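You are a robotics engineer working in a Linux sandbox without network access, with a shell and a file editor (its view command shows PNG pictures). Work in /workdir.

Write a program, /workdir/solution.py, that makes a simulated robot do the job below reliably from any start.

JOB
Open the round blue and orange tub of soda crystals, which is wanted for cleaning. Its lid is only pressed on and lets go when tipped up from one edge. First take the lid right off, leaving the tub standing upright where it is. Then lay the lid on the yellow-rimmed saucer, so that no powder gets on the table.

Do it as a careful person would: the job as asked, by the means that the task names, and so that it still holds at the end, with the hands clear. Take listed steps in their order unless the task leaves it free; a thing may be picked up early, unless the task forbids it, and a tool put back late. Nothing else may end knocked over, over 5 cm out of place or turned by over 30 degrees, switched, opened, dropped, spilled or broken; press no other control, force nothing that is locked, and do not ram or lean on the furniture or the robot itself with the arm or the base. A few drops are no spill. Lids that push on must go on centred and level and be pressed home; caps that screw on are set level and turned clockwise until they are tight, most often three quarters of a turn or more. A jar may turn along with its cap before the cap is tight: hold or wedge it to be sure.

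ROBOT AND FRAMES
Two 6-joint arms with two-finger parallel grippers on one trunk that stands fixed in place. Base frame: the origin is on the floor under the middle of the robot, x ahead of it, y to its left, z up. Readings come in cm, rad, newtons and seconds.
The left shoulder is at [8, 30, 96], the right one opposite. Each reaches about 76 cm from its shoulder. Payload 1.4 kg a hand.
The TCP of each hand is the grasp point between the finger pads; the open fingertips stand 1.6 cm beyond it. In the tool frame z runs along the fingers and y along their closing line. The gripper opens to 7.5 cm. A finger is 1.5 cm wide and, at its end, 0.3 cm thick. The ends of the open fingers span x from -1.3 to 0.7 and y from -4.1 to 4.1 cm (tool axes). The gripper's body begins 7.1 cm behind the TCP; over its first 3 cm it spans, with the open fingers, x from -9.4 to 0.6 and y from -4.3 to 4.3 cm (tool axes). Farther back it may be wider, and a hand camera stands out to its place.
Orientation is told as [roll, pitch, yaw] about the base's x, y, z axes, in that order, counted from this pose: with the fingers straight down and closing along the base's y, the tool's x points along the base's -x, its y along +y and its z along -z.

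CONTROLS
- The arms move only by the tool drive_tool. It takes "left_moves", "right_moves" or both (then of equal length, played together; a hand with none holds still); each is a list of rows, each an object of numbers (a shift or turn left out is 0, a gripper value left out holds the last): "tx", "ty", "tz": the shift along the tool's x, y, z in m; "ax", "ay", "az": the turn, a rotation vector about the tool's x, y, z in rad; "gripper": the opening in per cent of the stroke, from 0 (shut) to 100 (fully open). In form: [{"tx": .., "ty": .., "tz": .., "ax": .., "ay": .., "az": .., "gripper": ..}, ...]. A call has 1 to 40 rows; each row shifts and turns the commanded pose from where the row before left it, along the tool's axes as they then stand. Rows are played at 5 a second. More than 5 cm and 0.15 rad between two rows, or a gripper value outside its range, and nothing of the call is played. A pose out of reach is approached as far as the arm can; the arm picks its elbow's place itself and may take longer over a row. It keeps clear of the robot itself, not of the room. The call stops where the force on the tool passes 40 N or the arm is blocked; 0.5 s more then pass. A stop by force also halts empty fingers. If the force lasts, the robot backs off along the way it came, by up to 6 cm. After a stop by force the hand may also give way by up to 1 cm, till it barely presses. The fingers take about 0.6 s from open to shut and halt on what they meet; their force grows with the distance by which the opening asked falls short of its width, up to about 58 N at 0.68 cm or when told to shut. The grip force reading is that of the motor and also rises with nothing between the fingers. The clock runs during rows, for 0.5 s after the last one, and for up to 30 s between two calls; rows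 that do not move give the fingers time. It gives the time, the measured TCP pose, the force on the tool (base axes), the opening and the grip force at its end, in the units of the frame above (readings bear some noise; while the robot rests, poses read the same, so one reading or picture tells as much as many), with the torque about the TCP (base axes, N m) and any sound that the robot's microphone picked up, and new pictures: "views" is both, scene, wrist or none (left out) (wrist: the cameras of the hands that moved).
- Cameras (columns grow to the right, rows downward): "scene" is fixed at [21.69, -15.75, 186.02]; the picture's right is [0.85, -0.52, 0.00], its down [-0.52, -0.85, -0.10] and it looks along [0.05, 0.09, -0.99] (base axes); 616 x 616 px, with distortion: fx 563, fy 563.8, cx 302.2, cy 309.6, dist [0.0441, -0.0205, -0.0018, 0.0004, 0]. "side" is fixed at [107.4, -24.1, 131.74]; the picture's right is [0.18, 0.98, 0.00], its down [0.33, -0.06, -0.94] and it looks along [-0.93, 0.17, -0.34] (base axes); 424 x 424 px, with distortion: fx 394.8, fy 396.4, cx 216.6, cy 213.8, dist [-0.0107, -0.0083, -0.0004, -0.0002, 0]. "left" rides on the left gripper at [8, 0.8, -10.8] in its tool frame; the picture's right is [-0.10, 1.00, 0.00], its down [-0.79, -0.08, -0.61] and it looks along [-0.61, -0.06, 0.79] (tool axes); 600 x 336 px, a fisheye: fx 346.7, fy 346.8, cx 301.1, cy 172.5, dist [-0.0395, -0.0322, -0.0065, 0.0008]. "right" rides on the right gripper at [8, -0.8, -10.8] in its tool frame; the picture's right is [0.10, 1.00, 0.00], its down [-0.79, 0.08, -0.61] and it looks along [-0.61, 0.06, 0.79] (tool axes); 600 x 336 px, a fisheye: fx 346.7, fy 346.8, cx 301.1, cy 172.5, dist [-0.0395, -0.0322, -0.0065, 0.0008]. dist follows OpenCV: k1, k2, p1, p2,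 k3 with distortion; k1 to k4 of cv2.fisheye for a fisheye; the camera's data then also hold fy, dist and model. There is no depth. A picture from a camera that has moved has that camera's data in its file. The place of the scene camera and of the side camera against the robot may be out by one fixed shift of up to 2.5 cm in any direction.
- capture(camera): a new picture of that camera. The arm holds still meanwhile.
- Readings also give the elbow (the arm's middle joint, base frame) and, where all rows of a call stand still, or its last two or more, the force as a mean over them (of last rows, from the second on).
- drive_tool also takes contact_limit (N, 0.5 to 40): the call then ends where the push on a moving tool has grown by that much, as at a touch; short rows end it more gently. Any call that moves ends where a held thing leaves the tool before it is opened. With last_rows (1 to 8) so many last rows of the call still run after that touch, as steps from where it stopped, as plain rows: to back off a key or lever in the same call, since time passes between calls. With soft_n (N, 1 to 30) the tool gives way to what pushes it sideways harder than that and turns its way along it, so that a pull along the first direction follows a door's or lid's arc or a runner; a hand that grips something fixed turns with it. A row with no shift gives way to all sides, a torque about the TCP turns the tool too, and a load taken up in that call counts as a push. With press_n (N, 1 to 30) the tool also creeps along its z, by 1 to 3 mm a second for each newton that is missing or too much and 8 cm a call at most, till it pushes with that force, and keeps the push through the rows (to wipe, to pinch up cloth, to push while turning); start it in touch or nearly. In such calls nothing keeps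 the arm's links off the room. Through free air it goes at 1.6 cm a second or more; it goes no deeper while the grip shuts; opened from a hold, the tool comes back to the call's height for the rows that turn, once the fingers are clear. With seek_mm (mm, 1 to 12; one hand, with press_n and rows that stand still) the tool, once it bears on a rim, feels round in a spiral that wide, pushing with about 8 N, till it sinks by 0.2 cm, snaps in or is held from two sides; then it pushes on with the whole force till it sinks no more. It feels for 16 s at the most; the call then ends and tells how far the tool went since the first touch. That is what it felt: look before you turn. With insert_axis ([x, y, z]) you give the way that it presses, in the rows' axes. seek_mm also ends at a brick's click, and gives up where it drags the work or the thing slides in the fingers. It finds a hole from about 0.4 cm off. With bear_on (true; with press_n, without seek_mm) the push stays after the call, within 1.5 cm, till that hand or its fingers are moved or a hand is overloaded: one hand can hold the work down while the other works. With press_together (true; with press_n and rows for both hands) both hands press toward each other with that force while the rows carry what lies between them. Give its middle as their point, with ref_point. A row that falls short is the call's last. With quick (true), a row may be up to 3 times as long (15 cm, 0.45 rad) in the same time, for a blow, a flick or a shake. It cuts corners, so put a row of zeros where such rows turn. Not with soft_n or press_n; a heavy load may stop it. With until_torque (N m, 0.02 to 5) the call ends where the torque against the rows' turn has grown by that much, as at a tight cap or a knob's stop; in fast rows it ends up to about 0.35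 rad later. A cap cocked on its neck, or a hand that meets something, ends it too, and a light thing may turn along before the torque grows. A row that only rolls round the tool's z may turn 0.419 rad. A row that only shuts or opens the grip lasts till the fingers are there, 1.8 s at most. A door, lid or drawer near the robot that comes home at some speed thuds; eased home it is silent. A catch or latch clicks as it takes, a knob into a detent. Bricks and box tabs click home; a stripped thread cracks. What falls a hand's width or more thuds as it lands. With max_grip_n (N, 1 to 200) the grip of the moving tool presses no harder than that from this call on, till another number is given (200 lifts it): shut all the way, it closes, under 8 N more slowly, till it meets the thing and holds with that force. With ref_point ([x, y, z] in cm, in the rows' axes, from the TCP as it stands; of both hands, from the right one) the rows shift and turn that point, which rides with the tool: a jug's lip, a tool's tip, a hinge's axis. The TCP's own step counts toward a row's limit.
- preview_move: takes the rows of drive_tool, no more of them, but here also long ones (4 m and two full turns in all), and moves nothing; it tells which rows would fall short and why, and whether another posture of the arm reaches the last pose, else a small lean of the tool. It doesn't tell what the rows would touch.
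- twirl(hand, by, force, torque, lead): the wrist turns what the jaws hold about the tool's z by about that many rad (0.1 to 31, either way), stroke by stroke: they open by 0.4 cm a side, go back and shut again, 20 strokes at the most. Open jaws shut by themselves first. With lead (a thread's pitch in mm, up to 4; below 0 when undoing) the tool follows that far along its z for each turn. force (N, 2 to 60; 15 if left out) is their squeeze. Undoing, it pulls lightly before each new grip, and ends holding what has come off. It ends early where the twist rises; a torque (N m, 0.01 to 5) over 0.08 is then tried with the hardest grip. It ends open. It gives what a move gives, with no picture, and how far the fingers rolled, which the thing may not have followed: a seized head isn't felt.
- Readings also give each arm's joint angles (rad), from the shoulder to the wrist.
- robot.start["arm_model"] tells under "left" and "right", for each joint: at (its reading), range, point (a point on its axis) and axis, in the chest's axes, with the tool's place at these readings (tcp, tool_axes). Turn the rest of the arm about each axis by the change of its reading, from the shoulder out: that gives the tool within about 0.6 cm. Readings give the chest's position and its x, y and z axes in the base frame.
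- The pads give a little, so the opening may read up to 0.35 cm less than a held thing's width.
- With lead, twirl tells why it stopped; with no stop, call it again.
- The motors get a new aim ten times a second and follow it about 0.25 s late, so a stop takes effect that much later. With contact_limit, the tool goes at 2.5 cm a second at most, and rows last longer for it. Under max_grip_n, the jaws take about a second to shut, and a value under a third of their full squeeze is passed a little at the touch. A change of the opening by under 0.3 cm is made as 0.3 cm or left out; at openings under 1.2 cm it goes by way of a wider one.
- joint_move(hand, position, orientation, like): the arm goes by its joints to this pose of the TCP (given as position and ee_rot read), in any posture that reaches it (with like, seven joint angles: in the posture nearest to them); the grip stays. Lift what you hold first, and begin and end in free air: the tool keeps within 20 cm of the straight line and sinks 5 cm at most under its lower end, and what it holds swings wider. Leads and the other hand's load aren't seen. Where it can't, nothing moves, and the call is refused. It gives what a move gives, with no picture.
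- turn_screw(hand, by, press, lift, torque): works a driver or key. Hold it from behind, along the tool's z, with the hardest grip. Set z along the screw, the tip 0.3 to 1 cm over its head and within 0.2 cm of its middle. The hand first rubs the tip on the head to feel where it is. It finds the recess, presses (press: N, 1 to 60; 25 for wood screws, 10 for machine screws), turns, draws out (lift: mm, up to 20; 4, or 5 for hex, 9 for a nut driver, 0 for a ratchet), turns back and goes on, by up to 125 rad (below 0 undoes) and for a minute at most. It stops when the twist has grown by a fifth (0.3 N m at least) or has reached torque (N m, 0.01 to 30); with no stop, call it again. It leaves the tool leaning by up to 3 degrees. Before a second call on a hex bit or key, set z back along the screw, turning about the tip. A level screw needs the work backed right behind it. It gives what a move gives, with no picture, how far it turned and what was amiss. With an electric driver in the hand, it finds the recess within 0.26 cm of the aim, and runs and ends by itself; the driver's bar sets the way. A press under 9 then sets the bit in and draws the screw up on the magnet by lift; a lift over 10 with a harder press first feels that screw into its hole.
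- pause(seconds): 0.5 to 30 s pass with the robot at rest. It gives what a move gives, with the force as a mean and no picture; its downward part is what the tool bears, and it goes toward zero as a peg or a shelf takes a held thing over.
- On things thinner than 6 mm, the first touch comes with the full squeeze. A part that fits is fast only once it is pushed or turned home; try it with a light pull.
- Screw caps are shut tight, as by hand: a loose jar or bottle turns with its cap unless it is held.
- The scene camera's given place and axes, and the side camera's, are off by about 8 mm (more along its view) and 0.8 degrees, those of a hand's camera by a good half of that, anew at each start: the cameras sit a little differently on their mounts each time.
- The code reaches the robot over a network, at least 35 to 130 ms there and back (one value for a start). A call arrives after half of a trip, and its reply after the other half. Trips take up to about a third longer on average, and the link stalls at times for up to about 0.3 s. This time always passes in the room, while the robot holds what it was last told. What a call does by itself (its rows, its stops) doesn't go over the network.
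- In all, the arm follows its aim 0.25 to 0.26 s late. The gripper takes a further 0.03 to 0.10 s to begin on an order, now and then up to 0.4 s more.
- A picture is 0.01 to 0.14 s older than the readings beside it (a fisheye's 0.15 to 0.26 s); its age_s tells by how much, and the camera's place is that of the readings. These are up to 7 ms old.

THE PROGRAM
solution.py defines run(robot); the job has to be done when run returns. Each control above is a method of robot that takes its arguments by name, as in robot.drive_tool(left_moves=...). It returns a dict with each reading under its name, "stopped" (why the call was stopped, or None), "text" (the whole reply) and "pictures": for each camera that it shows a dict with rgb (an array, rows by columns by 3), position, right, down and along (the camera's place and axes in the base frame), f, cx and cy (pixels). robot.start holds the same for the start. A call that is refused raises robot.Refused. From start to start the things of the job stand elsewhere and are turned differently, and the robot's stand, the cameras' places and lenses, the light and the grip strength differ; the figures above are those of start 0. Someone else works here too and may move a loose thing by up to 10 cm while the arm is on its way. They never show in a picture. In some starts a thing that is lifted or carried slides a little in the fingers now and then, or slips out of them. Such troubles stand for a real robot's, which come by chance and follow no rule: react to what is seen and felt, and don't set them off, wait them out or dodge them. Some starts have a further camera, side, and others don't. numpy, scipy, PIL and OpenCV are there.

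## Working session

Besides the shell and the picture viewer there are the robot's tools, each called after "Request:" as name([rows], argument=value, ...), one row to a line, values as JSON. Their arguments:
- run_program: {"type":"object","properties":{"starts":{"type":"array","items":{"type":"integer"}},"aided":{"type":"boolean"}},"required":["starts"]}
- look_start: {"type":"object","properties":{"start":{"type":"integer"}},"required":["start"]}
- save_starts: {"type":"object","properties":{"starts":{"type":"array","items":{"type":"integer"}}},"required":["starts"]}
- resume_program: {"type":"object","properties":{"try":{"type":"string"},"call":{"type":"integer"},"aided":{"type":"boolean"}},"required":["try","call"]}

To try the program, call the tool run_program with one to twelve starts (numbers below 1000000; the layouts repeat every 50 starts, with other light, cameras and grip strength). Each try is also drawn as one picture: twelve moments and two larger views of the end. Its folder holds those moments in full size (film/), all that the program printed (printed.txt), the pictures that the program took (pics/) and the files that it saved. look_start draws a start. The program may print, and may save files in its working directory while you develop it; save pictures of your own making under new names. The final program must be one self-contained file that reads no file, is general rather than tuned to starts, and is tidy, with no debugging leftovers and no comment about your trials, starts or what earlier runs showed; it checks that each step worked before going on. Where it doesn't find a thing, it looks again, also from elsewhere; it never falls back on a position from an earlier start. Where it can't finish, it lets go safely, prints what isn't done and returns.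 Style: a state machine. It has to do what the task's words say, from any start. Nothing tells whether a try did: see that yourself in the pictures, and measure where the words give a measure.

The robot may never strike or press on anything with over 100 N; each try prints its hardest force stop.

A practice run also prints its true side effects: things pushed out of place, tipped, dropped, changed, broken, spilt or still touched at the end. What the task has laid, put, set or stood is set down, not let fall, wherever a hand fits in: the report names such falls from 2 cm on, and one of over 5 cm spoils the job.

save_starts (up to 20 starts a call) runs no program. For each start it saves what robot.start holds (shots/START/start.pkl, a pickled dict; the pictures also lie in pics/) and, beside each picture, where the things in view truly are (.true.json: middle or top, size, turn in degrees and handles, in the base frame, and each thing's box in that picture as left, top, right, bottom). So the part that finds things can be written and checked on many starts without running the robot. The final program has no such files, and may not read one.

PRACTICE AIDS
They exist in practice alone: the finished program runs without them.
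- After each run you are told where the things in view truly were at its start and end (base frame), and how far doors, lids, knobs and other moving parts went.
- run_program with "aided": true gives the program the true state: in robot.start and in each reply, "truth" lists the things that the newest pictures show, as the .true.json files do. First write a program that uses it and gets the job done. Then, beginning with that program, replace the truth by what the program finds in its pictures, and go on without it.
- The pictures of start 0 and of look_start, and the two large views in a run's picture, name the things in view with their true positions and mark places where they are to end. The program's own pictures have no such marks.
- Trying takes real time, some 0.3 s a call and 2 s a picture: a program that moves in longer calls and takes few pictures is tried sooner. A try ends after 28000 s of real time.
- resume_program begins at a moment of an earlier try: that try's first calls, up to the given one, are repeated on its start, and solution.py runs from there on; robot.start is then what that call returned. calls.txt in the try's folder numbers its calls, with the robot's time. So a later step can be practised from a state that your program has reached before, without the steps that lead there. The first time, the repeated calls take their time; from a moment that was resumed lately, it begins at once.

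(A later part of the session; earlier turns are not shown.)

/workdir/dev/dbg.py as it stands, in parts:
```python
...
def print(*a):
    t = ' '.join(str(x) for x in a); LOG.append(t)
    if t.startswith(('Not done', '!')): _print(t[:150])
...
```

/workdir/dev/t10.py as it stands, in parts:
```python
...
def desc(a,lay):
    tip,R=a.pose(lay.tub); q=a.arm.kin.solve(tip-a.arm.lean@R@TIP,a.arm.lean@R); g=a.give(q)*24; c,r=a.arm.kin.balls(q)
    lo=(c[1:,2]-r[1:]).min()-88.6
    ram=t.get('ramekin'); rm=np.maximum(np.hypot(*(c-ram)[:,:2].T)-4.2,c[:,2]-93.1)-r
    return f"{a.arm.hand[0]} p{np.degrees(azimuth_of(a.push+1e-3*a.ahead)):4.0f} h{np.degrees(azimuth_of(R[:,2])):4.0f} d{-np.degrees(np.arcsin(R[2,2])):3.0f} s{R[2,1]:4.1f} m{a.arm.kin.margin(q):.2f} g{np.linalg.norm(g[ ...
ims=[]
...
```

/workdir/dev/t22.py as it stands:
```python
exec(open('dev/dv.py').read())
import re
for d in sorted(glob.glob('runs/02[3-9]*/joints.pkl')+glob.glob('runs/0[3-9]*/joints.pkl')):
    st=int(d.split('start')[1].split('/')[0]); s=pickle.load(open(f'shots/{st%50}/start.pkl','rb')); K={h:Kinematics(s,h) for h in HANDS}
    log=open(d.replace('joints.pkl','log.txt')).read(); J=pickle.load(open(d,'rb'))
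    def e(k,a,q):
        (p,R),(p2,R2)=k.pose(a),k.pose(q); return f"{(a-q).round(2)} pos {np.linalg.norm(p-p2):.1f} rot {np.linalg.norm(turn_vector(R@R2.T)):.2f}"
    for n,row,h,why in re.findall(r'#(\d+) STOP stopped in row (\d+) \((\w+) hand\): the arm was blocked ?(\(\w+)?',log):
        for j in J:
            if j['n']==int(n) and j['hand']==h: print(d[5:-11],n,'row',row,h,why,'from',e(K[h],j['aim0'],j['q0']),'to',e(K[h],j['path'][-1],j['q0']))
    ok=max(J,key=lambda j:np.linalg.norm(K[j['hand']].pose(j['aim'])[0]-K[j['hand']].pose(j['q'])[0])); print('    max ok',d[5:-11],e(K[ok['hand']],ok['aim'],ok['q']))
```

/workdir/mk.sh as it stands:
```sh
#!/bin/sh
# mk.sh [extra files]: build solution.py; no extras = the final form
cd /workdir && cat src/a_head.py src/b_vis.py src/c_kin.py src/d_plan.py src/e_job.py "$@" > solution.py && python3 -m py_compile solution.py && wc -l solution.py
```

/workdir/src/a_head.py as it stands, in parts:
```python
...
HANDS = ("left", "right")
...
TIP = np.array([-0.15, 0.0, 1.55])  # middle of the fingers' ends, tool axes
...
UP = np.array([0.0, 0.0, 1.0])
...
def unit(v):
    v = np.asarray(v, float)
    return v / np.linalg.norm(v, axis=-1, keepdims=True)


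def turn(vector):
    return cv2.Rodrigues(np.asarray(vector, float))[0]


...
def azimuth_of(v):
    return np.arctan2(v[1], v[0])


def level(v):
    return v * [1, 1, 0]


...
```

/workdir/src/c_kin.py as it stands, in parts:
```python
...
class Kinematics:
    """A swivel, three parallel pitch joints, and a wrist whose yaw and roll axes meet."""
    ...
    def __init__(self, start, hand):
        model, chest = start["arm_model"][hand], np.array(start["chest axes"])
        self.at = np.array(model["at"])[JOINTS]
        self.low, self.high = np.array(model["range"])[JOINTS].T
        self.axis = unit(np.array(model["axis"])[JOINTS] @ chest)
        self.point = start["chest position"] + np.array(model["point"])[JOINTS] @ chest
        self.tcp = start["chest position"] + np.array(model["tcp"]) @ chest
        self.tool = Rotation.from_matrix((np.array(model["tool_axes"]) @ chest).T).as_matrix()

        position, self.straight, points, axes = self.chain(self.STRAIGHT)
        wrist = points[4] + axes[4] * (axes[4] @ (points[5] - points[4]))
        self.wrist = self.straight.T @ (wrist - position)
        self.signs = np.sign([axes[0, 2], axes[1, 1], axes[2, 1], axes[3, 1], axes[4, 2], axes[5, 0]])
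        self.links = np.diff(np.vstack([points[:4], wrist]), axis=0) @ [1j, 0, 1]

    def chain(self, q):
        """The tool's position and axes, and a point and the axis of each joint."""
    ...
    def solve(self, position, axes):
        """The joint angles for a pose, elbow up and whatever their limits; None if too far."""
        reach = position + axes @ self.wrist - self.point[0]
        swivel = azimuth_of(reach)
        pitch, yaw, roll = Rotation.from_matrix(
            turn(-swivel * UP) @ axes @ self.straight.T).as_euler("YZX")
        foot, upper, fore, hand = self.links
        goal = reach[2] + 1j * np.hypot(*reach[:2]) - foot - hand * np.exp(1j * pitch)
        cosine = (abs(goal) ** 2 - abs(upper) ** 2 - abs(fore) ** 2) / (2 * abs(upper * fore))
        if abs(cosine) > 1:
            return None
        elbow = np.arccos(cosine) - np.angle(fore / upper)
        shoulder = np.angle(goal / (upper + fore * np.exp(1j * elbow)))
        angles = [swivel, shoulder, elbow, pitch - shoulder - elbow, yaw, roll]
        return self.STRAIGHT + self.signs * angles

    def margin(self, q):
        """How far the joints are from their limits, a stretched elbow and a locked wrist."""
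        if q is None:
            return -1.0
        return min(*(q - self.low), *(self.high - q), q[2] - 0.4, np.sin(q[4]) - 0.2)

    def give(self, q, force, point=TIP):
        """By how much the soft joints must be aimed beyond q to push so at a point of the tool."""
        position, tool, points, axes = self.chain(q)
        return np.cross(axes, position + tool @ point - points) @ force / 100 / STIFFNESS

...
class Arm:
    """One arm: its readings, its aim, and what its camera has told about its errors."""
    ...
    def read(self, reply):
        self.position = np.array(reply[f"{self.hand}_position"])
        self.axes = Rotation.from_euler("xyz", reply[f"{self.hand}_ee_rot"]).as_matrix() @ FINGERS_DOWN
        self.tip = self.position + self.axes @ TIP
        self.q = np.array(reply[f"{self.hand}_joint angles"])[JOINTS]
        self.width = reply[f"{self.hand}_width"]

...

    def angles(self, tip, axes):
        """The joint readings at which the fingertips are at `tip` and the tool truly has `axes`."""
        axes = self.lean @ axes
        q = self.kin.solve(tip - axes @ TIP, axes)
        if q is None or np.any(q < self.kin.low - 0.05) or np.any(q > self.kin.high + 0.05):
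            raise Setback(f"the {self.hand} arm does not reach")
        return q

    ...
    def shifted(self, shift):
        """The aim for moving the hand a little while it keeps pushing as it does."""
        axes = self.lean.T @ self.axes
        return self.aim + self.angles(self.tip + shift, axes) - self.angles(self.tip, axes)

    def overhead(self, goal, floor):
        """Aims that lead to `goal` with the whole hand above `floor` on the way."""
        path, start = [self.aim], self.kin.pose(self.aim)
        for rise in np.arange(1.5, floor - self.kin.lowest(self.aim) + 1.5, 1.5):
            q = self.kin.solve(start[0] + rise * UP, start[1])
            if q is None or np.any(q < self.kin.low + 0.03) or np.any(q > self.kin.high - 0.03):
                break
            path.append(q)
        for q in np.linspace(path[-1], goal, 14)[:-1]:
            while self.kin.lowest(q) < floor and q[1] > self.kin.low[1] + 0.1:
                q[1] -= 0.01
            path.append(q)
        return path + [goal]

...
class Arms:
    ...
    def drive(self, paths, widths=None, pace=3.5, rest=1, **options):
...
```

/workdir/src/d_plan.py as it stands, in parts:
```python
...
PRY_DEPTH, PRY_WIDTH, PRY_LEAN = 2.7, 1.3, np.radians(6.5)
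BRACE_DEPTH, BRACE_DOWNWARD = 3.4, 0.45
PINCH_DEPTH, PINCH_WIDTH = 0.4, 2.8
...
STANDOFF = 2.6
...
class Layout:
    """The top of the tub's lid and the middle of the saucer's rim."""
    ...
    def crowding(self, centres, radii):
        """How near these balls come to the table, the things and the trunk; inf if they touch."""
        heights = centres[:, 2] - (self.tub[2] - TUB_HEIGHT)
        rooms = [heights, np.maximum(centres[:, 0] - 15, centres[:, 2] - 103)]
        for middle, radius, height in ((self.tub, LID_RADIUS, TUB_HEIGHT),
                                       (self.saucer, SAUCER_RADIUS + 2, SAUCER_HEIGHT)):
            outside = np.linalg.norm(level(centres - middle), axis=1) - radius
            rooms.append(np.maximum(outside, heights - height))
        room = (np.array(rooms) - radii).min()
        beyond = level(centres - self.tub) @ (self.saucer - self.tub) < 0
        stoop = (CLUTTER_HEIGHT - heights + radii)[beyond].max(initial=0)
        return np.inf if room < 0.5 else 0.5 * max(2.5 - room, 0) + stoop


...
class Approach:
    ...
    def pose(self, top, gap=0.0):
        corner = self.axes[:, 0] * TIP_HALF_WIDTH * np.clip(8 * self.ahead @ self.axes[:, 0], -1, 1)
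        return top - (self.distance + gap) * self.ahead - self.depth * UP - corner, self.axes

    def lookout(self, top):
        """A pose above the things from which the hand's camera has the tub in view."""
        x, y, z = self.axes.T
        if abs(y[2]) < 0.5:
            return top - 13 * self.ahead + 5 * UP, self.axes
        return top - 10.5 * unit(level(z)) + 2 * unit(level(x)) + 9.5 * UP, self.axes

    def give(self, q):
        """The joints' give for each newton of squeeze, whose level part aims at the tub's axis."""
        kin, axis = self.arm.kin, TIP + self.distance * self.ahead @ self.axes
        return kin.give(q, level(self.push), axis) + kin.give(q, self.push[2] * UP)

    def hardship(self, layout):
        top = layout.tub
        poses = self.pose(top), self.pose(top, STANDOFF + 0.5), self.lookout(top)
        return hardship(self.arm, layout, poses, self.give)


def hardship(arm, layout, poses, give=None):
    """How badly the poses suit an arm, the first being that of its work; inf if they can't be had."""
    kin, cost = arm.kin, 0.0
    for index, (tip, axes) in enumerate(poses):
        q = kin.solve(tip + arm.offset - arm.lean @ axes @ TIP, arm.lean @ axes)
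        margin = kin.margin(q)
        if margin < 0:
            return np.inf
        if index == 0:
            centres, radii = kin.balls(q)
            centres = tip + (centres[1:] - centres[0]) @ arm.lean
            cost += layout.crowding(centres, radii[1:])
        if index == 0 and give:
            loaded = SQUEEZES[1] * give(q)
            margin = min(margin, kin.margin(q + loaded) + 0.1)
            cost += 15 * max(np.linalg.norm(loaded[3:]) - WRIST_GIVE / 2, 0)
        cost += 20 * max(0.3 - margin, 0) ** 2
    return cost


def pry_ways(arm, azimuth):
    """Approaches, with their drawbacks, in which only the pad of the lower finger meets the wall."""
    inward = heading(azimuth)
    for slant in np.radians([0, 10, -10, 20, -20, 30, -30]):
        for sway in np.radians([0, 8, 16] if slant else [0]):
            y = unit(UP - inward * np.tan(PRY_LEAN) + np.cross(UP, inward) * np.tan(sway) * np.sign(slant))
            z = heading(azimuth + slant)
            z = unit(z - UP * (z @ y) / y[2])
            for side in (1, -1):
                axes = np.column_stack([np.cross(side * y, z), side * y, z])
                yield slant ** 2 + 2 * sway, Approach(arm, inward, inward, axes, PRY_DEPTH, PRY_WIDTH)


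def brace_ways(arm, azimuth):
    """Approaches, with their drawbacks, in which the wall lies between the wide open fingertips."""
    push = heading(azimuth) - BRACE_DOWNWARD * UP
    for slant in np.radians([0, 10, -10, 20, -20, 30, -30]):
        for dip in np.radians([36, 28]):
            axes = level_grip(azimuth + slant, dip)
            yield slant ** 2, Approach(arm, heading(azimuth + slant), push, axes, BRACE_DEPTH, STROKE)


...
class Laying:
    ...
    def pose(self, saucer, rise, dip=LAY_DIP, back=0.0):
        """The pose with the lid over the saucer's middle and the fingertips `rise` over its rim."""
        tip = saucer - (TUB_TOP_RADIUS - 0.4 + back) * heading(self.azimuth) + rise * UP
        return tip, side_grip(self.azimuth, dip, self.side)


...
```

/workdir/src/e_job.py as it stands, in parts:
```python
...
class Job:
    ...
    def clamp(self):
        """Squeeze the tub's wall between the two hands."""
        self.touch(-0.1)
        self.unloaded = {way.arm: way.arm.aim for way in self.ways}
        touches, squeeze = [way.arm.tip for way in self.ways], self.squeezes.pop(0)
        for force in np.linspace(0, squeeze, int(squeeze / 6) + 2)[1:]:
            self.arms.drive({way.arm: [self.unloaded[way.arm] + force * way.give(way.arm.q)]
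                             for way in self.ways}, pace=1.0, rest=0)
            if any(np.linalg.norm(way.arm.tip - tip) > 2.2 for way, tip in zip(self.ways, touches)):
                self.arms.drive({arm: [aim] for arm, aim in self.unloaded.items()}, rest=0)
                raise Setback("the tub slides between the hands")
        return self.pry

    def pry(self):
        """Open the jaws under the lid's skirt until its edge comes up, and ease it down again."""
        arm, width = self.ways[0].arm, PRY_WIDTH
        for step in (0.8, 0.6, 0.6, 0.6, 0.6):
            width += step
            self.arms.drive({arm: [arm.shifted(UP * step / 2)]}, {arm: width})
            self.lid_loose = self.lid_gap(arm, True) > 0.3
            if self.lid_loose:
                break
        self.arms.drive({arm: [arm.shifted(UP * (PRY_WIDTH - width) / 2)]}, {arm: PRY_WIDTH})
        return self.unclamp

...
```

```bash
cd /workdir && python3 dev/t22.py 2>&1 | cut -c1-250; grep -h "STOP" runs/02[3-5]*/log.txt | cut -c1-260
```

```text
    max ok 023_start0 [ 0.1  -0.02 -0.03 -0.03 -0.2  -0.01] pos 7.9 rot 0.31
    max ok 023_start7 [ 0.11 -0.01 -0.01  0.03 -0.06 -0.01] pos 7.1 rot 0.17
    max ok 024_start0 [ 0.08  0.05  0.03  0.2  -0.16  0.04] pos 9.9 rot 0.40
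024_start29 84 row 4 left (forearm from [ 0.1   0.08  0.03  0.1  -0.05  0.03] pos 11.2 rot 0.28 to [ 0.1   0.1   0.04  0.14 -0.06  0.04] pos 13.6 rot 0.36
024_start29 127 row 4 left (forearm from [ 0.11  0.08  0.03  0.08 -0.04 -0.  ] pos 11.3 rot 0.24 to [ 0.11  0.11  0.04  0.11 -0.05  0.  ] pos 13.6 rot 0.31
024_start29 152 row 3 left (forearm from [ 0.07  0.08  0.04  0.03 -0.01 -0.01] pos 8.7 rot 0.16 to [ 0.1   0.08  0.04  0.05 -0.03 -0.01] pos 10.6 rot 0.20
    max ok 024_start29 [ 0.11  0.08  0.03  0.08 -0.04 -0.  ] pos 11.3 rot 0.24
    max ok 025_start0 [ 0.14 -0.   -0.01  0.02 -0.26  0.02] pos 10.1 rot 0.40
    max ok 025_start2 [ 0.    0.01 -0.01 -0.01 -0.    0.  ] pos 0.3 rot 0.01
    max ok 025_start21 [ 0.   -0.02  0.03 -0.02  0.    0.01] pos 0.4 rot 0.01
025_start29 34 row 3 left (hand from [ 0.15  0.02 -0.02  0.04 -0.08 -0.01] pos 11.1 rot 0.23 to [ 0.19  0.02 -0.02  0.05 -0.1  -0.01] pos 14.0 rot 0.29
025_start29 67 row 5 left (hand from [ 0.1  -0.01  0.01  0.   -0.08  0.  ] pos 7.9 rot 0.18 to [ 0.15 -0.01  0.01  0.   -0.13  0.01] pos 12.0 rot 0.28
    max ok 025_start29 [ 0.15  0.02 -0.02  0.04 -0.08 -0.01] pos 11.1 rot 0.23
    max ok 025_start4 [ 0.16  0.   -0.01  0.04 -0.1  -0.01] pos 10.1 rot 0.26
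025_start6 20 row 2 left (hand from [ 0.12  0.05  0.02  0.   -0.17  0.01] pos 10.1 rot 0.27 to [ 0.16  0.07  0.03  0.   -0.22  0.02] pos 13.4 rot 0.36
025_start6 46 row 5 right (hand from [ 0.1   0.02 -0.03  0.03 -0.08 -0.01] pos 8.7 rot 0.18 to [ 0.15  0.02 -0.03  0.03 -0.13 -0.  ] pos 13.1 rot 0.28
025_start6 99 row 5 left (hand from [ 0.08  0.02  0.    0.01 -0.11  0.01] pos 6.7 rot 0.18 to [ 0.12  0.04  0.01  0.01 -0.16  0.01] pos 10.2 rot 0.27
    max ok 025_start6 [ 0.15  0.01 -0.02  0.04 -0.13  0.01] pos 12.4 rot 0.28
  #84 STOP stopped in row 4 (left hand): the arm was blocked (forearm on something outside); the commanded pose is now the measured one []
  #127 STOP stopped in row 4 (left hand): the arm was blocked (forearm on something outside); the commanded pose is now the measured one []
  #152 STOP stopped in row 3 (left hand): the arm was blocked (forearm on something outside); the commanded pose is now the measured one []
  #34 STOP stopped in row 3 (left hand): the arm was blocked (hand on something outside); the commanded pose is now the measured one []
  #67 STOP stopped in row 5 (left hand): the arm was blocked (hand on something outside); the commanded pose is now the measured one []
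  #20 STOP stopped in row 2 (left hand): the arm was blocked (hand on something outside); the commanded pose is now the measured one []
  #46 STOP stopped in row 5 (right hand): the arm was blocked (hand on something outside); the commanded pose is now the measured one ['left hand out of reach, approached as far as the arm can: row 4 (row 4: the arm would meet the other arm; short by 0.5 cm an
  #99 STOP stopped in row 5 (left hand): the arm was blocked (hand on something outside); the commanded pose is now the measured one []
```

```bash
cd /workdir && cat > dev/t23.py <<'E'
exec(open('dev/dv.py').read()); exec(open('src/d_plan.py').read())
class A: pass
s=pickle.load(open('shots/2/start.pkl','rb'))
arms=[]
for h in HANDS:
    a=A(); a.hand=h; a.kin=Kinematics(s,h); a.offset=np.zeros(3); a.lean=turn([0,-float(os.environ.get('LEAN',0)),0]); arms.append(a)
print(arms[0].kin.links, arms[0].kin.wrist, arms[0].kin.point[0], arms[1].kin.point[0])
tub=np.array([float(sys.argv[1]),float(sys.argv[2]),99.7]); lay=Layout(tub,tub+[0,30,-9.2])
def m(w,pose):
    tip,R=pose; q=w.arm.kin.solve(tip-w.arm.lean@R@TIP,w.arm.lean@R); return w.arm.kin.margin(q),q
for az in np.arange(-125,-50,7.5):
    o=f'{az:6.1f}'
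    for arm,a in zip(arms,(az,az+180)):
        for f in (pry_ways,brace_ways):
            b=max(((min(m(w,w.pose(tub))[0],m(w,w.pose(tub,3.1))[0]),i,w) for i,(c,w) in enumerate(f(arm,np.radians(a)))),key=lambda x:x[:2])
            w=b[2]; q=m(w,w.pose(tub))[1]
            o+=f" | {arm.hand[0]} {f.__name__[:3]} m{b[0]:5.2f} look{m(w,w.lookout(tub))[0]:5.2f} h{np.degrees(azimuth_of(w.axes[:,2])):4.0f} q2 {q[2] if q is not None else 0:.2f} q4 {q[4] if q is not None else 0:.2f}"
    print(o)
E
python3 dev/t23.py 68 -24; python3 dev/t23.py 73.5 -13; python3 - <<'E'
import glob,json,numpy as np
for i in range(36):
    t={}
    for f in glob.glob(f'/workdir/shots/{i}/pics/*.true.json'): t.update({x['name']:np.array(x['centre']) for x in json.load(open(f))['things']})
    print(i,t['lid'][:2],t['saucer'][:2],t.get('ramekin',np.zeros(3))[:2],end=' | ' if i%2==0 else '\n')
E
```

```text
[ 4.09 +2.j   26.4  -0.j    6.  +24.5j  -0.   +7.39j] [ -4.4   -0.   -16.63] [ 6.   29.99 91.91] [  6.   -30.01  91.91]
-125.0 | l pry m-1.00 look-1.00 h-155 q2 0.00 q4 0.00 | l bra m-1.00 look-1.00 h-155 q2 0.00 q4 0.00 | r pry m 0.48 look 0.65 h  25 q2 2.05 q4 1.06 | r bra m 0.73 look 0.70 h  25 q2 1.37 q4 1.21
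-117.5 | l pry m-1.00 look-1.00 h-147 q2 0.00 q4 0.00 | l bra m-1.00 look-1.00 h-147 q2 0.00 q4 0.00 | r pry m 0.52 look 0.52 h  33 q2 1.97 q4 0.87 | r bra m 0.67 look 0.63 h  33 q2 1.27 q4 1.08
-110.0 | l pry m-1.00 look-1.00 h-140 q2 0.00 q4 0.00 | l bra m-1.00 look-1.00 h-140 q2 0.00 q4 0.00 | r pry m 0.38 look 0.37 h  40 q2 1.86 q4 0.69 | r bra m 0.60 look 0.56 h  40 q2 1.13 q4 0.96
-102.5 | l pry m-1.00 look-1.00 h-132 q2 0.00 q4 0.00 | l bra m-1.00 look-1.00 h-132 q2 0.00 q4 0.00 | r pry m 0.25 look 0.22 h  48 q2 1.74 q4 0.53 | r bra m 0.51 look 0.33 h  48 q2 0.91 q4 0.85
 -95.0 | l pry m-1.00 look-1.00 h-125 q2 0.00 q4 0.00 | l bra m-1.00 look-1.00 h-125 q2 0.00 q4 0.00 | r pry m 0.11 look 0.07 h  55 q2 1.57 q4 0.38 | r bra m 0.37 look-1.00 h  55 q2 0.87 q4 0.65
 -87.5 | l pry m 0.18 look 0.68 h -58 q2 0.58 q4 1.19 | l bra m-1.00 look-1.00 h-118 q2 0.00 q4 0.00 | r pry m-0.01 look-0.06 h  63 q2 1.35 q4 0.24 | r bra m-1.00 look-1.00 h  63 q2 0.00 q4 0.00
 -80.0 | l pry m 0.32 look 0.67 h -50 q2 0.72 q4 1.37 | l bra m-1.00 look-1.00 h-110 q2 0.00 q4 0.00 | r pry m-0.16 look-1.00 h  70 q2 1.13 q4 0.08 | r bra m-1.00 look-1.00 h  70 q2 0.00 q4 0.00
 -72.5 | l pry m 0.38 look 0.67 h -53 q2 0.78 q4 1.32 | l bra m-1.00 look-1.00 h-103 q2 0.00 q4 0.00 | r pry m-1.00 look-1.00 h  78 q2 0.00 q4 0.00 | r bra m-1.00 look-1.00 h  78 q2 0.00 q4 0.00
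 -65.0 | l pry m 0.42 look 0.74 h -55 q2 0.82 q4 1.27 | l bra m-1.00 look-1.00 h -95 q2 0.00 q4 0.00 | r pry m-1.00 look-1.00 h  85 q2 0.00 q4 0.00 | r bra m-1.00 look-1.00 h  85 q2 0.00 q4 0.00
 -57.5 | l pry m 0.46 look 0.79 h -47 q2 0.86 q4 1.46 | l bra m-1.00 look-1.00 h -88 q2 0.00 q4 0.00 | r pry m-1.00 look-1.00 h  93 q2 0.00 q4 0.00 | r bra m-1.00 look-1.00 h  93 q2 0.00 q4 0.00
[ 4.09 +2.j   26.4  -0.j    6.  +24.5j  -0.   +7.39j] [ -4.4   -0.   -16.63] [ 6.   29.99 91.91] [  6.   -30.01  91.91]
-125.0 | l pry m-1.00 look-1.00 h-155 q2 0.00 q4 0.00 | l bra m-1.00 look-1.00 h-155 q2 0.00 q4 0.00 | r pry m 0.60 look 0.76 h  25 q2 1.73 q4 1.31 | r bra m 0.77 look 0.76 h  25 q2 1.17 q4 1.35
-117.5 | l pry m-1.00 look-1.00 h-147 q2 0.00 q4 0.00 | l bra m-1.00 look-1.00 h-147 q2 0.00 q4 0.00 | r pry m 0.65 look 0.68 h  33 q2 1.68 q4 1.12 | r bra m 0.69 look 0.70 h  32 q2 1.09 q4 1.19
-110.0 | l pry m-1.00 look-1.00 h-140 q2 0.00 q4 0.00 | l bra m-1.00 look-1.00 h-140 q2 0.00 q4 0.00 | r pry m 0.57 look 0.57 h  40 q2 1.59 q4 0.93 | r bra m 0.56 look 0.62 h  40 q2 0.96 q4 1.05
-102.5 | l pry m-1.00 look-1.00 h-132 q2 0.00 q4 0.00 | l bra m-1.00 look-1.00 h-132 q2 0.00 q4 0.00 | r pry m 0.45 look 0.44 h  48 q2 1.47 q4 0.76 | r bra m 0.32 look 0.48 h  48 q2 0.72 q4 0.91
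 -95.0 | l pry m-1.00 look-1.00 h-125 q2 0.00 q4 0.00 | l bra m-1.00 look-1.00 h-125 q2 0.00 q4 0.00 | r pry m 0.31 look 0.29 h  55 q2 1.31 q4 0.60 | r bra m-1.00 look-1.00 h  55 q2 0.00 q4 0.00
 -87.5 | l pry m 0.31 look 0.61 h -58 q2 0.71 q4 0.99 | l bra m-1.00 look-1.00 h-118 q2 0.00 q4 0.00 | r pry m 0.18 look 0.15 h  63 q2 1.09 q4 0.44 | r bra m-1.00 look-1.00 h  63 q2 0.00 q4 0.00
 -80.0 | l pry m 0.50 look 0.68 h -50 q2 0.90 q4 1.16 | l bra m-1.00 look-1.00 h-110 q2 0.00 q4 0.00 | r pry m 0.05 look 0.01 h  70 q2 0.73 q4 0.30 | r bra m-1.00 look-1.00 h  70 q2 0.00 q4 0.00
 -72.5 | l pry m 0.59 look 0.67 h -43 q2 0.99 q4 1.34 | l bra m-1.00 look-1.00 h-103 q2 0.00 q4 0.00 | r pry m-1.00 look-1.00 h  78 q2 0.00 q4 0.00 | r bra m-1.00 look-1.00 h  78 q2 0.00 q4 0.00
 -65.0 | l pry m 0.63 look 0.68 h -45 q2 1.03 q4 1.29 | l bra m-1.00 look-1.00 h -95 q2 0.00 q4 0.00 | r pry m-1.00 look-1.00 h  85 q2 0.00 q4 0.00 | r bra m-1.00 look-1.00 h  85 q2 0.00 q4 0.00
 -57.5 | l pry m 0.66 look 0.66 h -37 q2 1.06 q4 1.48 | l bra m-1.00 look-1.00 h -88 q2 0.00 q4 0.00 | r pry m-1.00 look-1.00 h  93 q2 0.00 q4 0.00 | r bra m-1.00 look-1.00 h  93 q2 0.00 q4 0.00
0 [42.8 -0.7] [39.6 17.7] [ 65.  -31.8] | 1 [ 47.8 -18.1] [40.7 16.2] [ 53. -42.]
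2 [ 67.5 -23.2] [58.6 -0.1] [0. 0.] | 3 [ 68.9 -20.8] [64.4 -1.7] [0. 0.]
4 [ 36.4 -20.1] [44.  -3.9] [ 53.8 -42. ] | 5 [ 46.1 -21.7] [53.1 19.9] [ 57.7 -37. ]
6 [67.5 12.7] [ 67.7 -16.4] [0. 0.] | 7 [ 51.2 -11.1] [48.  12.2] [ 66.3 -42. ]
8 [ 52.5 -17.9] [38.8 21.9] [0. 0.] | 9 [ 53.3 -12. ] [41.7  7.6] [ 65.  -45.7]
10 [ 61.1 -14.2] [43.6  3. ] [ 65.  -43.9] | 11 [64.7 -3.2] [60.7 25. ] [0. 0.]
12 [ 49.5 -17. ] [40.5 14.5] [ 65.  -45.2] | 13 [ 52.3 -12.6] [49.4 11.9] [ 61.9 -37. ]
14 [59.7 -5. ] [43.5 20.6] [ 65.  -36.8] | 15 [ 51.9 -14.4] [50.5 18.7] [ 70.  -33.5]
16 [ 51.2 -13.6] [53.3 18.4] [ 67.3 -42. ] | 17 [61.3 -6.9] [38.9  9.6] [ 65.  -38.6]
18 [54.3 -4.6] [66.5 24. ] [0. 0.] | 19 [60.  -8.4] [63.5 20.3] [0. 0.]
20 [ 54.6 -16.8] [59.3 23.1] [ 70.  -31.4] | 21 [ 72.1 -10.9] [54.4 -0.5] [ 80.  -40.4]
22 [ 45.8 -10.9] [54.1 17.3] [ 70.  -31.2] | 23 [55.7 -9.3] [43.6 16.7] [0. 0.]
24 [ 38.2 -17.1] [52.4 11.8] [ 58.2 -42. ] | 25 [59.9 -7.1] [62.6 14.6] [ 65. -35.]
26 [ 62.7 -20.2] [54.2 10.3] [ 70.  -35.9] | 27 [ 54.1 -11.2] [68.3  6.6] [0. 0.]
28 [ 43.9 -15.5] [38.9  5.6] [ 65.  -47.2] | 29 [ 57.7 -20.5] [68.7  8.8] [ 70.  -35.7]
30 [ 38.3 -19.8] [46.1  6.4] [ 53.7 -42. ] | 31 [ 66.2 -12.2] [46.9 16.2] [ 65.  -39.9]
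32 [ 53.7 -12.9] [62.3 16.2] [ 70.  -35.5] | 33 [ 40.3 -11.7] [38.7 10.9] [ 52.1 -42. ]
34 [49.8  5.4] [52.9 21.9] [ 70.  -29.8] | 35 [ 39.4 -16.4] [41.8 15.5] [ 52.5 -47. ]
```

```bash
cd /workdir && python3 - <<'E'
import re
def sub(f,a,b,n=1):
    s=open(f).read(); assert s.count(a)>=1,(f,a); open(f,'w').write(s.replace(a,b) if n==0 else s.replace(a,b,n))
f='src/c_kin.py'
sub(f,'''        """The joint angles for a pose, elbow up and whatever their limits; None if too far."""''','''        """The joint angles for a pose, whatever their limits; too far bends the elbow backward."""''')
sub(f,'''        if abs(cosine) > 1:
            return None
        elbow = np.arccos(cosine) - np.angle(fore / upper)
''','''        bend = np.arccos(max(cosine, -1)) if cosine < 1 else -np.arccosh(cosine)
        elbow = bend - np.angle(fore / upper)
''')
sub(f,'''        if q is None:
            return -1.0
        return min(*(q - self.low), *(self.high - q), q[2] - 0.4, np.sin(q[4]) - 0.2)
''','''        bend = q[2] - self.stretched
        return min(*(q - self.low), *(self.high - q), bend * abs(bend) - 0.03, np.sin(q[4]) - 0.2)

    def reaches(self, q, room):
        return np.all(q > self.low + room) and np.all(q < self.high - room) and q[2] > self.stretched
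''')
sub(f,'''        self.links = np.diff(np.vstack([points[:4], wrist]), axis=0) @ [1j, 0, 1]
''','''        self.links = np.diff(np.vstack([points[:4], wrist]), axis=0) @ [1j, 0, 1]
        self.stretched = np.pi / 2 - np.angle(self.links[2] / self.links[1])
''')
sub(f,'''        if q is None or np.any(q < self.kin.low - 0.05) or np.any(q > self.kin.high + 0.05):''','''        if not self.kin.reaches(q, -0.05):''')
sub(f,'''            if q is None or np.any(q < self.kin.low + 0.03) or np.any(q > self.kin.high - 0.03):''','''            if not self.kin.reaches(q, 0.03):''')
f='src/d_plan.py'
sub(f,'''        x, y, z = self.axes.T
        if abs(y[2]) < 0.5:
            return top - 13 * self.ahead + 5 * UP, self.axes
        return top - 10.5 * unit(level(z)) + 2 * unit(level(x)) + 9.5 * UP, self.axes
''','''        x, y, z = self.axes.T
        place = 5 * UP - 13 * self.ahead
        if abs(y[2]) > 0.5:
            place = 9.5 * UP - 10.5 * unit(level(z)) + 2 * unit(level(x))
        easier = np.sign(np.cross(z, top - self.arm.kin.point[0])[2]) * UP
        for swing in np.arange(0, 0.5, 0.08):
            pose = top + turn(swing * easier) @ place, turn(swing * easier) @ self.axes
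            if self.arm.kin.margin(self.arm.solve(*pose)) > 0.15:
                break
        return pose
''')
sub(f,'''        poses = self.pose(top), self.pose(top, STANDOFF + 0.5), self.lookout(top)
        return hardship(self.arm, layout, poses, self.give)
''','''        return hardship(self.arm, layout, [self.pose(top), self.pose(top, STANDOFF + 0.5)], self.give)
''')
sub(f,'''the first being that of its work; inf if they can't be had."""''','''the first being that of its work."""''')
sub(f,'''        q = kin.solve(tip + arm.offset - arm.lean @ axes @ TIP, arm.lean @ axes)
        margin = kin.margin(q)
        if margin < 0:
            return np.inf
''','''        q = arm.solve(tip + arm.offset, axes)
        margin = kin.margin(q)
        if margin < -0.5:
            return np.inf
''')
sub(f,'''        cost += 20 * max(0.3 - margin, 0) ** 2
''','''        cost += 20 * max(0.3 - margin, 0) ** 2 + 60 * max(0.03 - margin, 0)
''')
sub(f,'''    for slant in np.radians([0, 10, -10, 20, -20, 30, -30]):
        for sway''','''    for slant in np.radians([0, 10, -10, 20, -20, 30, -30, 36, -36]):
        for sway''')
sub(f,'''yield slant ** 2 + 2 * sway, Approach''','''yield awkwardness(slant) + 2 * sway, Approach''')
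sub(f,'''    for slant in np.radians([0, 10, -10, 20, -20, 30, -30]):
        for dip''','''    for slant in np.radians([0, 10, -10, 20, -20, 30, -30, 38, -38]):
        for dip''')
sub(f,'''yield slant ** 2, Approach''','''yield awkwardness(slant), Approach''')
sub(f,'''def pry_ways(''','''def awkwardness(slant):
    return slant ** 2 + 8 * max(abs(slant) - 0.53, 0)


def pry_ways(''')
sub(f,'BRACE_DEPTH, BRACE_DOWNWARD = 3.4, 0.45','BRACE_DEPTH, BRACE_DOWNWARD = 3.4, 0.3')
sub(f,'''return np.inf if room < 0.5 else 0.5 * max(2.5 - room, 0) + stoop''','''return np.inf if room < 0.5 else 0.4 * max(3.0 - room, 0) ** 2 + stoop''')
f='src/c_kin.py'
sub(f,'''    def angles(self, tip, axes):
        """The joint readings at which the fingertips are at `tip` and the tool truly has `axes`."""
        axes = self.lean @ axes
        q = self.kin.solve(tip - axes @ TIP, axes)
''','''    def solve(self, tip, axes):
        """The joint readings at which the fingertips are at `tip` and the tool truly has `axes`."""
        return self.kin.solve(tip - self.lean @ axes @ TIP, self.lean @ axes)

    def angles(self, tip, axes):
        q = self.solve(tip, axes)
''')
f='src/e_job.py'
sub(f,'''        for force in np.linspace(0, squeeze, int(squeeze / 6) + 2)[1:]:
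            self.arms.drive({way.arm: [self.unloaded[way.arm] + force * way.give(way.arm.q)]
                             for way in self.ways}, pace=1.0, rest=0)
''','''        for force in np.linspace(0, squeeze, int(squeeze / 3.5) + 2)[1:]:
            self.arms.drive({way.arm: [self.unloaded[way.arm] + force * way.give(way.arm.q)]
                             for way in self.ways}, rest=0)
''')
sub(f,'''{arm: [arm.shifted(UP * step / 2)]}, {arm: width})''','''{arm: [arm.shifted(UP * step / 2)]}, {arm: width}, rest=0)''')
sub(f,'''{arm: [arm.shifted(UP * (PRY_WIDTH - width) / 2)]}, {arm: PRY_WIDTH})''','''{arm: [arm.shifted(UP * (PRY_WIDTH - width) / 2)]}, {arm: PRY_WIDTH}, rest=0)''')
f='dev/t10.py'
sub(f,'class A: pass','class A: solve=Arm.solve')
sub(f,"c{a.hardship(lay):.1f} ram","c{a.hardship(lay):.1f} lo{lo:.1f} ram")
E
LEAN=0.05 python3 dev/t10.py 2>&1 | cut -c1-200
```

```text
 0 [43. -1.] l p-102 h -72 d  3 s 1.0 m0.28 g0.20 c1.4 lo4.2 ram 37 | r p  78 h  78 d 36 s 0.0 m0.56 g0.16 c0.4 lo5.3 ram 23 | l h -68 d  2 s-1.0 m0.36 lay-50 c0.8 2s
 1 [ 48. -18.] l p-102 h -92 d -4 s 1.0 m0.28 g0.11 c0.2 lo3.1 ram 24 | r p  78 h  78 d 36 s 0.0 m0.39 g0.16 c0.4 lo5.3 ram  4 | r h  45 d  2 s 1.0 m0.26 lay70 c0.0 1s
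 2 [ 68. -23.] l p -95 h -59 d -1 s 1.0 m0.11 g0.23 c2.5 lo3.6 ram124 | r p  85 h  55 d 36 s 0.0 m0.30 g0.23 c1.4 lo5.1 ram132 | r h -30 d  2 s 1.0 m0.43 lay20 c0.0 0s
 3 [ 69. -21.] l p -95 h -59 d -1 s 1.0 m0.13 g0.23 c2.3 lo3.5 ram123 | r p  85 h  55 d 36 s 0.0 m0.17 g0.22 c1.7 lo5.1 ram130 | l h -68 d  2 s 1.0 m0.34 lay0 c0.0 0s
 4 [ 36. -20.] l p-118 h -97 d -3 s 1.0 m0.26 g0.16 c1.6 lo3.4 ram 25 | r p  63 h  63 d 36 s 0.0 m0.42 g0.16 c0.3 lo5.1 ram 17 | l h -90 d  2 s-1.0 m0.41 lay-70 c0.0 1s
 5 [ 46. -22.] l p-102 h -92 d -5 s 1.0 m0.35 g0.12 c0.0 lo2.8 ram 18 | r p  78 h  78 d 36 s 0.0 m0.38 g0.16 c0.5 lo5.3 ram  7 | l h -82 d  2 s-1.0 m0.46 lay-40 c0.0 1s
 6 [68. 13.] r p 100 h  80 d -3 s-1.0 m0.23 g0.16 c1.0 lo3.2 ram119 | l p -80 h -60 d 36 s 0.0 m0.25 g0.19 c0.9 lo5.1 ram130 | r h  -7 d  2 s 1.0 m0.37 lay50 c0.0 1s
 7 [ 51. -11.] l p-110 h -80 d -2 s-1.0 m0.29 g0.09 c0.8 lo2.5 ram 33 | r p  70 h  70 d 36 s 0.0 m0.48 g0.16 c0.3 lo5.2 ram 19 | l h -75 d  2 s-1.0 m0.40 lay-50 c0.0 2s
 8 [ 52. -18.] l p-102 h -72 d -6 s-1.0 m0.36 g0.09 c0.3 lo1.8 ram135 | r p  78 h  78 d 36 s 0.0 m0.39 g0.16 c0.4 lo5.3 ram143 | r h  45 d  2 s 1.0 m0.33 lay90 c0.0 1s
 9 [ 53. -12.] l p -95 h -85 d -4 s 1.0 m0.28 g0.11 c0.4 lo3.0 ram 35 | r p  85 h  85 d 36 s 0.0 m0.40 g0.17 c0.5 lo5.4 ram 13 | l h -75 d  2 s-1.0 m0.40 lay-60 c0.0 1s
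10 [ 61. -14.] l p-102 h -72 d -6 s-1.0 m0.24 g0.09 c0.5 lo1.6 ram 30 | r p  77 h  68 d 36 s 0.0 m0.47 g0.17 c0.5 lo5.2 ram 10 | l h -75 d  2 s-1.0 m0.39 lay-50 c0.0 1s
11 [65. -3.] l p -95 h -65 d -2 s-1.0 m0.29 g0.09 c0.8 lo2.3 ram126 | r p  85 h  65 d 36 s 0.0 m0.34 g0.19 c0.8 lo5.2 ram131 | l h -68 d  2 s-1.0 m0.34 lay0 c0.0 1s
12 [ 50. -17.] l p -95 h -85 d -4 s 1.0 m0.36 g0.11 c0.1 lo3.1 ram 31 | r p  85 h  75 d 36 s 0.0 m0.40 g0.17 c0.6 lo5.3 ram 16 | r h  45 d  2 s 1.0 m0.28 lay50 c0.1 1s
13 [ 52. -13.] l p-110 h -80 d -2 s-1.0 m0.30 g0.09 c0.8 lo2.5 ram 25 | r p  70 h  70 d 36 s 0.0 m0.47 g0.16 c0.3 lo5.2 ram 10 | l h -75 d  2 s-1.0 m0.41 lay-50 c0.0 1s
14 [60. -5.] l p -95 h -75 d -1 s 1.0 m0.31 g0.16 c0.5 lo3.5 ram 32 | r p  85 h  75 d 36 s 0.0 m0.49 g0.17 c0.5 lo5.3 ram 10 | r h  -7 d  2 s 1.0 m0.37 lay40 c0.1 1s
15 [ 52. -14.] l p -95 h -85 d -4 s 1.0 m0.33 g0.11 c0.1 lo3.0 ram 25 | r p  85 h  85 d 36 s 0.0 m0.36 g0.17 c0.5 lo5.4 ram 12 | l h -75 d  2 s-1.0 m0.44 lay-30 c0.0 1s
16 [ 51. -14.] l p -95 h -85 d -4 s 1.0 m0.33 g0.11 c0.1 lo3.0 ram 32 | r p  85 h  85 d 36 s 0.0 m0.39 g0.17 c0.5 lo5.4 ram 14 | l h -75 d  2 s-1.0 m0.44 lay-40 c0.0 1s
17 [61. -7.] l p -95 h -65 d -6 s-1.0 m0.33 g0.09 c0.4 lo1.5 ram 32 | r p  85 h  75 d 36 s 0.0 m0.33 g0.17 c0.5 lo5.3 ram  9 | r h -15 d  2 s 1.0 m0.39 lay60 c0.1 1s
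18 [54. -5.] l p -95 h -65 d -6 s-1.0 m0.26 g0.09 c0.6 lo1.4 ram136 | r p  85 h  85 d 36 s 0.0 m0.44 g0.16 c0.4 lo5.4 ram139 | l h -68 d  2 s-1.0 m0.40 lay-30 c0.0 1s
19 [60. -8.] l p -95 h -75 d -3 s 1.0 m0.37 g0.16 c0.9 lo3.1 ram128 | r p  85 h  75 d 36 s 0.0 m0.46 g0.17 c0.5 lo5.3 ram135 | l h -68 d  2 s-1.0 m0.44 lay-10 c0.0 1s
20 [ 55. -17.] l p -95 h -85 d -5 s 1.0 m0.35 g0.12 c0.0 lo2.6 ram 19 | r p  85 h  75 d 36 s 0.0 m0.41 g0.18 c0.6 lo5.3 ram 10 | l h -75 d  2 s-1.0 m0.46 lay0 c0.0 1s
21 [ 72. -11.] l p -95 h -65 d -2 s 1.0 m0.24 g0.20 c1.1 lo3.4 ram 31 | r p  85 h  55 d 28 s 0.0 m0.22 g0.21 c1.2 lo3.0 ram 16 | l h -52 d  2 s-1.0 m0.36 lay-60 c0.0 0s
22 [ 46. -11.] l p -72 h -83 d -4 s-1.0 m0.27 g0.11 c0.2 lo2.2 ram 31 | r p 107 h  87 d 36 s 0.0 m0.40 g0.20 c1.0 lo5.4 ram 18 | l h -75 d  2 s-1.0 m0.43 lay-40 c0.0 1s
23 [56. -9.] l p -88 h -78 d -4 s 1.0 m0.33 g0.11 c0.1 lo3.0 ram133 | r p  92 h  82 d 36 s 0.0 m0.42 g0.18 c0.6 lo5.4 ram138 | r h  45 d  2 s 1.0 m0.37 lay40 c0.2 1s
24 [ 38. -17.] l p-110 h -80 d -2 s-1.0 m0.32 g0.09 c0.3 lo2.5 ram 30 | r p  70 h  70 d 36 s 0.0 m0.42 g0.16 c0.4 lo5.2 ram 19 | l h -82 d  2 s-1.0 m0.47 lay-50 c0.0 1s
25 [60. -7.] l p -95 h -75 d -3 s 1.0 m0.35 g0.16 c1.4 lo3.1 ram 28 | r p  85 h  75 d 36 s 0.0 m0.47 g0.17 c0.5 lo5.3 ram  7 | l h -75 d  2 s 1.0 m0.37 lay-30 c0.0 1s
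26 [ 63. -20.] l p-102 h -82 d -3 s 1.0 m0.32 g0.16 c0.6 lo3.2 ram 17 | r p  77 h  68 d 36 s 0.0 m0.32 g0.17 c0.5 lo5.2 ram  7 | r h -23 d  2 s-1.0 m0.38 lay10 c0.0 1s
27 [ 54. -11.] l p -88 h -58 d -2 s-1.0 m0.32 g0.09 c0.3 lo2.2 ram138 | r p  92 h  82 d 36 s 0.0 m0.41 g0.18 c0.6 lo5.4 ram140 | l h -75 d  2 s-1.0 m0.38 lay-40 c0.0 1s
28 [ 44. -16.] l p-110 h -80 d -2 s-1.0 m0.31 g0.09 c0.7 lo2.4 ram 36 | r p  70 h  70 d 36 s 0.0 m0.44 g0.16 c0.3 lo5.2 ram 24 | l h -82 d  2 s-1.0 m0.39 lay-60 c0.2 1s
29 [ 58. -20.] l p -95 h -85 d -6 s 1.0 m0.38 g0.12 c0.4 lo1.4 ram 18 | r p  85 h  75 d 36 s 0.0 m0.35 g0.18 c0.7 lo5.3 ram  8 | l h -82 d  2 s 1.0 m0.40 lay-30 c0.0 1s
30 [ 38. -20.] l p-125 h -95 d -2 s-1.0 m0.28 g0.09 c0.7 lo2.6 ram 24 | r p  55 h  55 d 36 s 0.0 m0.49 g0.15 c0.3 lo5.1 ram 17 | l h -90 d  2 s-1.0 m0.38 lay-40 c0.0 1s
31 [ 66. -12.] l p-110 h -80 d -2 s 1.0 m0.30 g0.20 c1.2 lo3.5 ram 28 | r p  70 h  60 d 36 s 0.0 m0.44 g0.17 c0.5 lo5.1 ram  7 | r h -15 d  2 s-1.0 m0.43 lay60 c0.0 1s
32 [ 54. -13.] l p -88 h -58 d -6 s-1.0 m0.29 g0.09 c0.3 lo1.6 ram 27 | r p  92 h  82 d 36 s 0.0 m0.40 g0.18 c0.6 lo5.4 ram 12 | l h -82 d  2 s 1.0 m0.36 lay-20 c0.0 1s
33 [ 40. -12.] l p-110 h -80 d -2 s-1.0 m0.29 g0.09 c0.7 lo2.5 ram 31 | r p  70 h  70 d 36 s 0.0 m0.49 g0.16 c0.3 lo5.2 ram 16 | l h -82 d  2 s-1.0 m0.36 lay-60 c0.3 1s
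34 [50.  5.] l p -95 h -65 d  3 s 1.0 m0.33 g0.20 c1.4 lo4.1 ram 40 | r p  85 h  85 d 36 s 0.0 m0.52 g0.16 c0.4 lo5.4 ram 21 | l h -52 d  2 s-1.0 m0.33 lay-40 c0.0 2s
35 [ 39. -16.] l p-110 h -90 d -1 s 1.0 m0.35 g0.16 c0.4 lo3.7 ram 32 | r p  70 h  70 d 36 s 0.0 m0.43 g0.16 c0.3 lo5.2 ram 17 | l h -82 d  2 s-1.0 m0.45 lay-50 c0.2 1s
```

```bash
cd /workdir && sed -i 's/cost += 15 \* max(np.linalg.norm(loaded\[3:\]) - WRIST_GIVE \/ 2, 0)/cost += 8 * max(np.linalg.norm(loaded[3:]) - WRIST_GIVE \/ 2, 0)/' src/d_plan.py && ./mk.sh dev/dbg.py
```

```text
1136 solution.py
```

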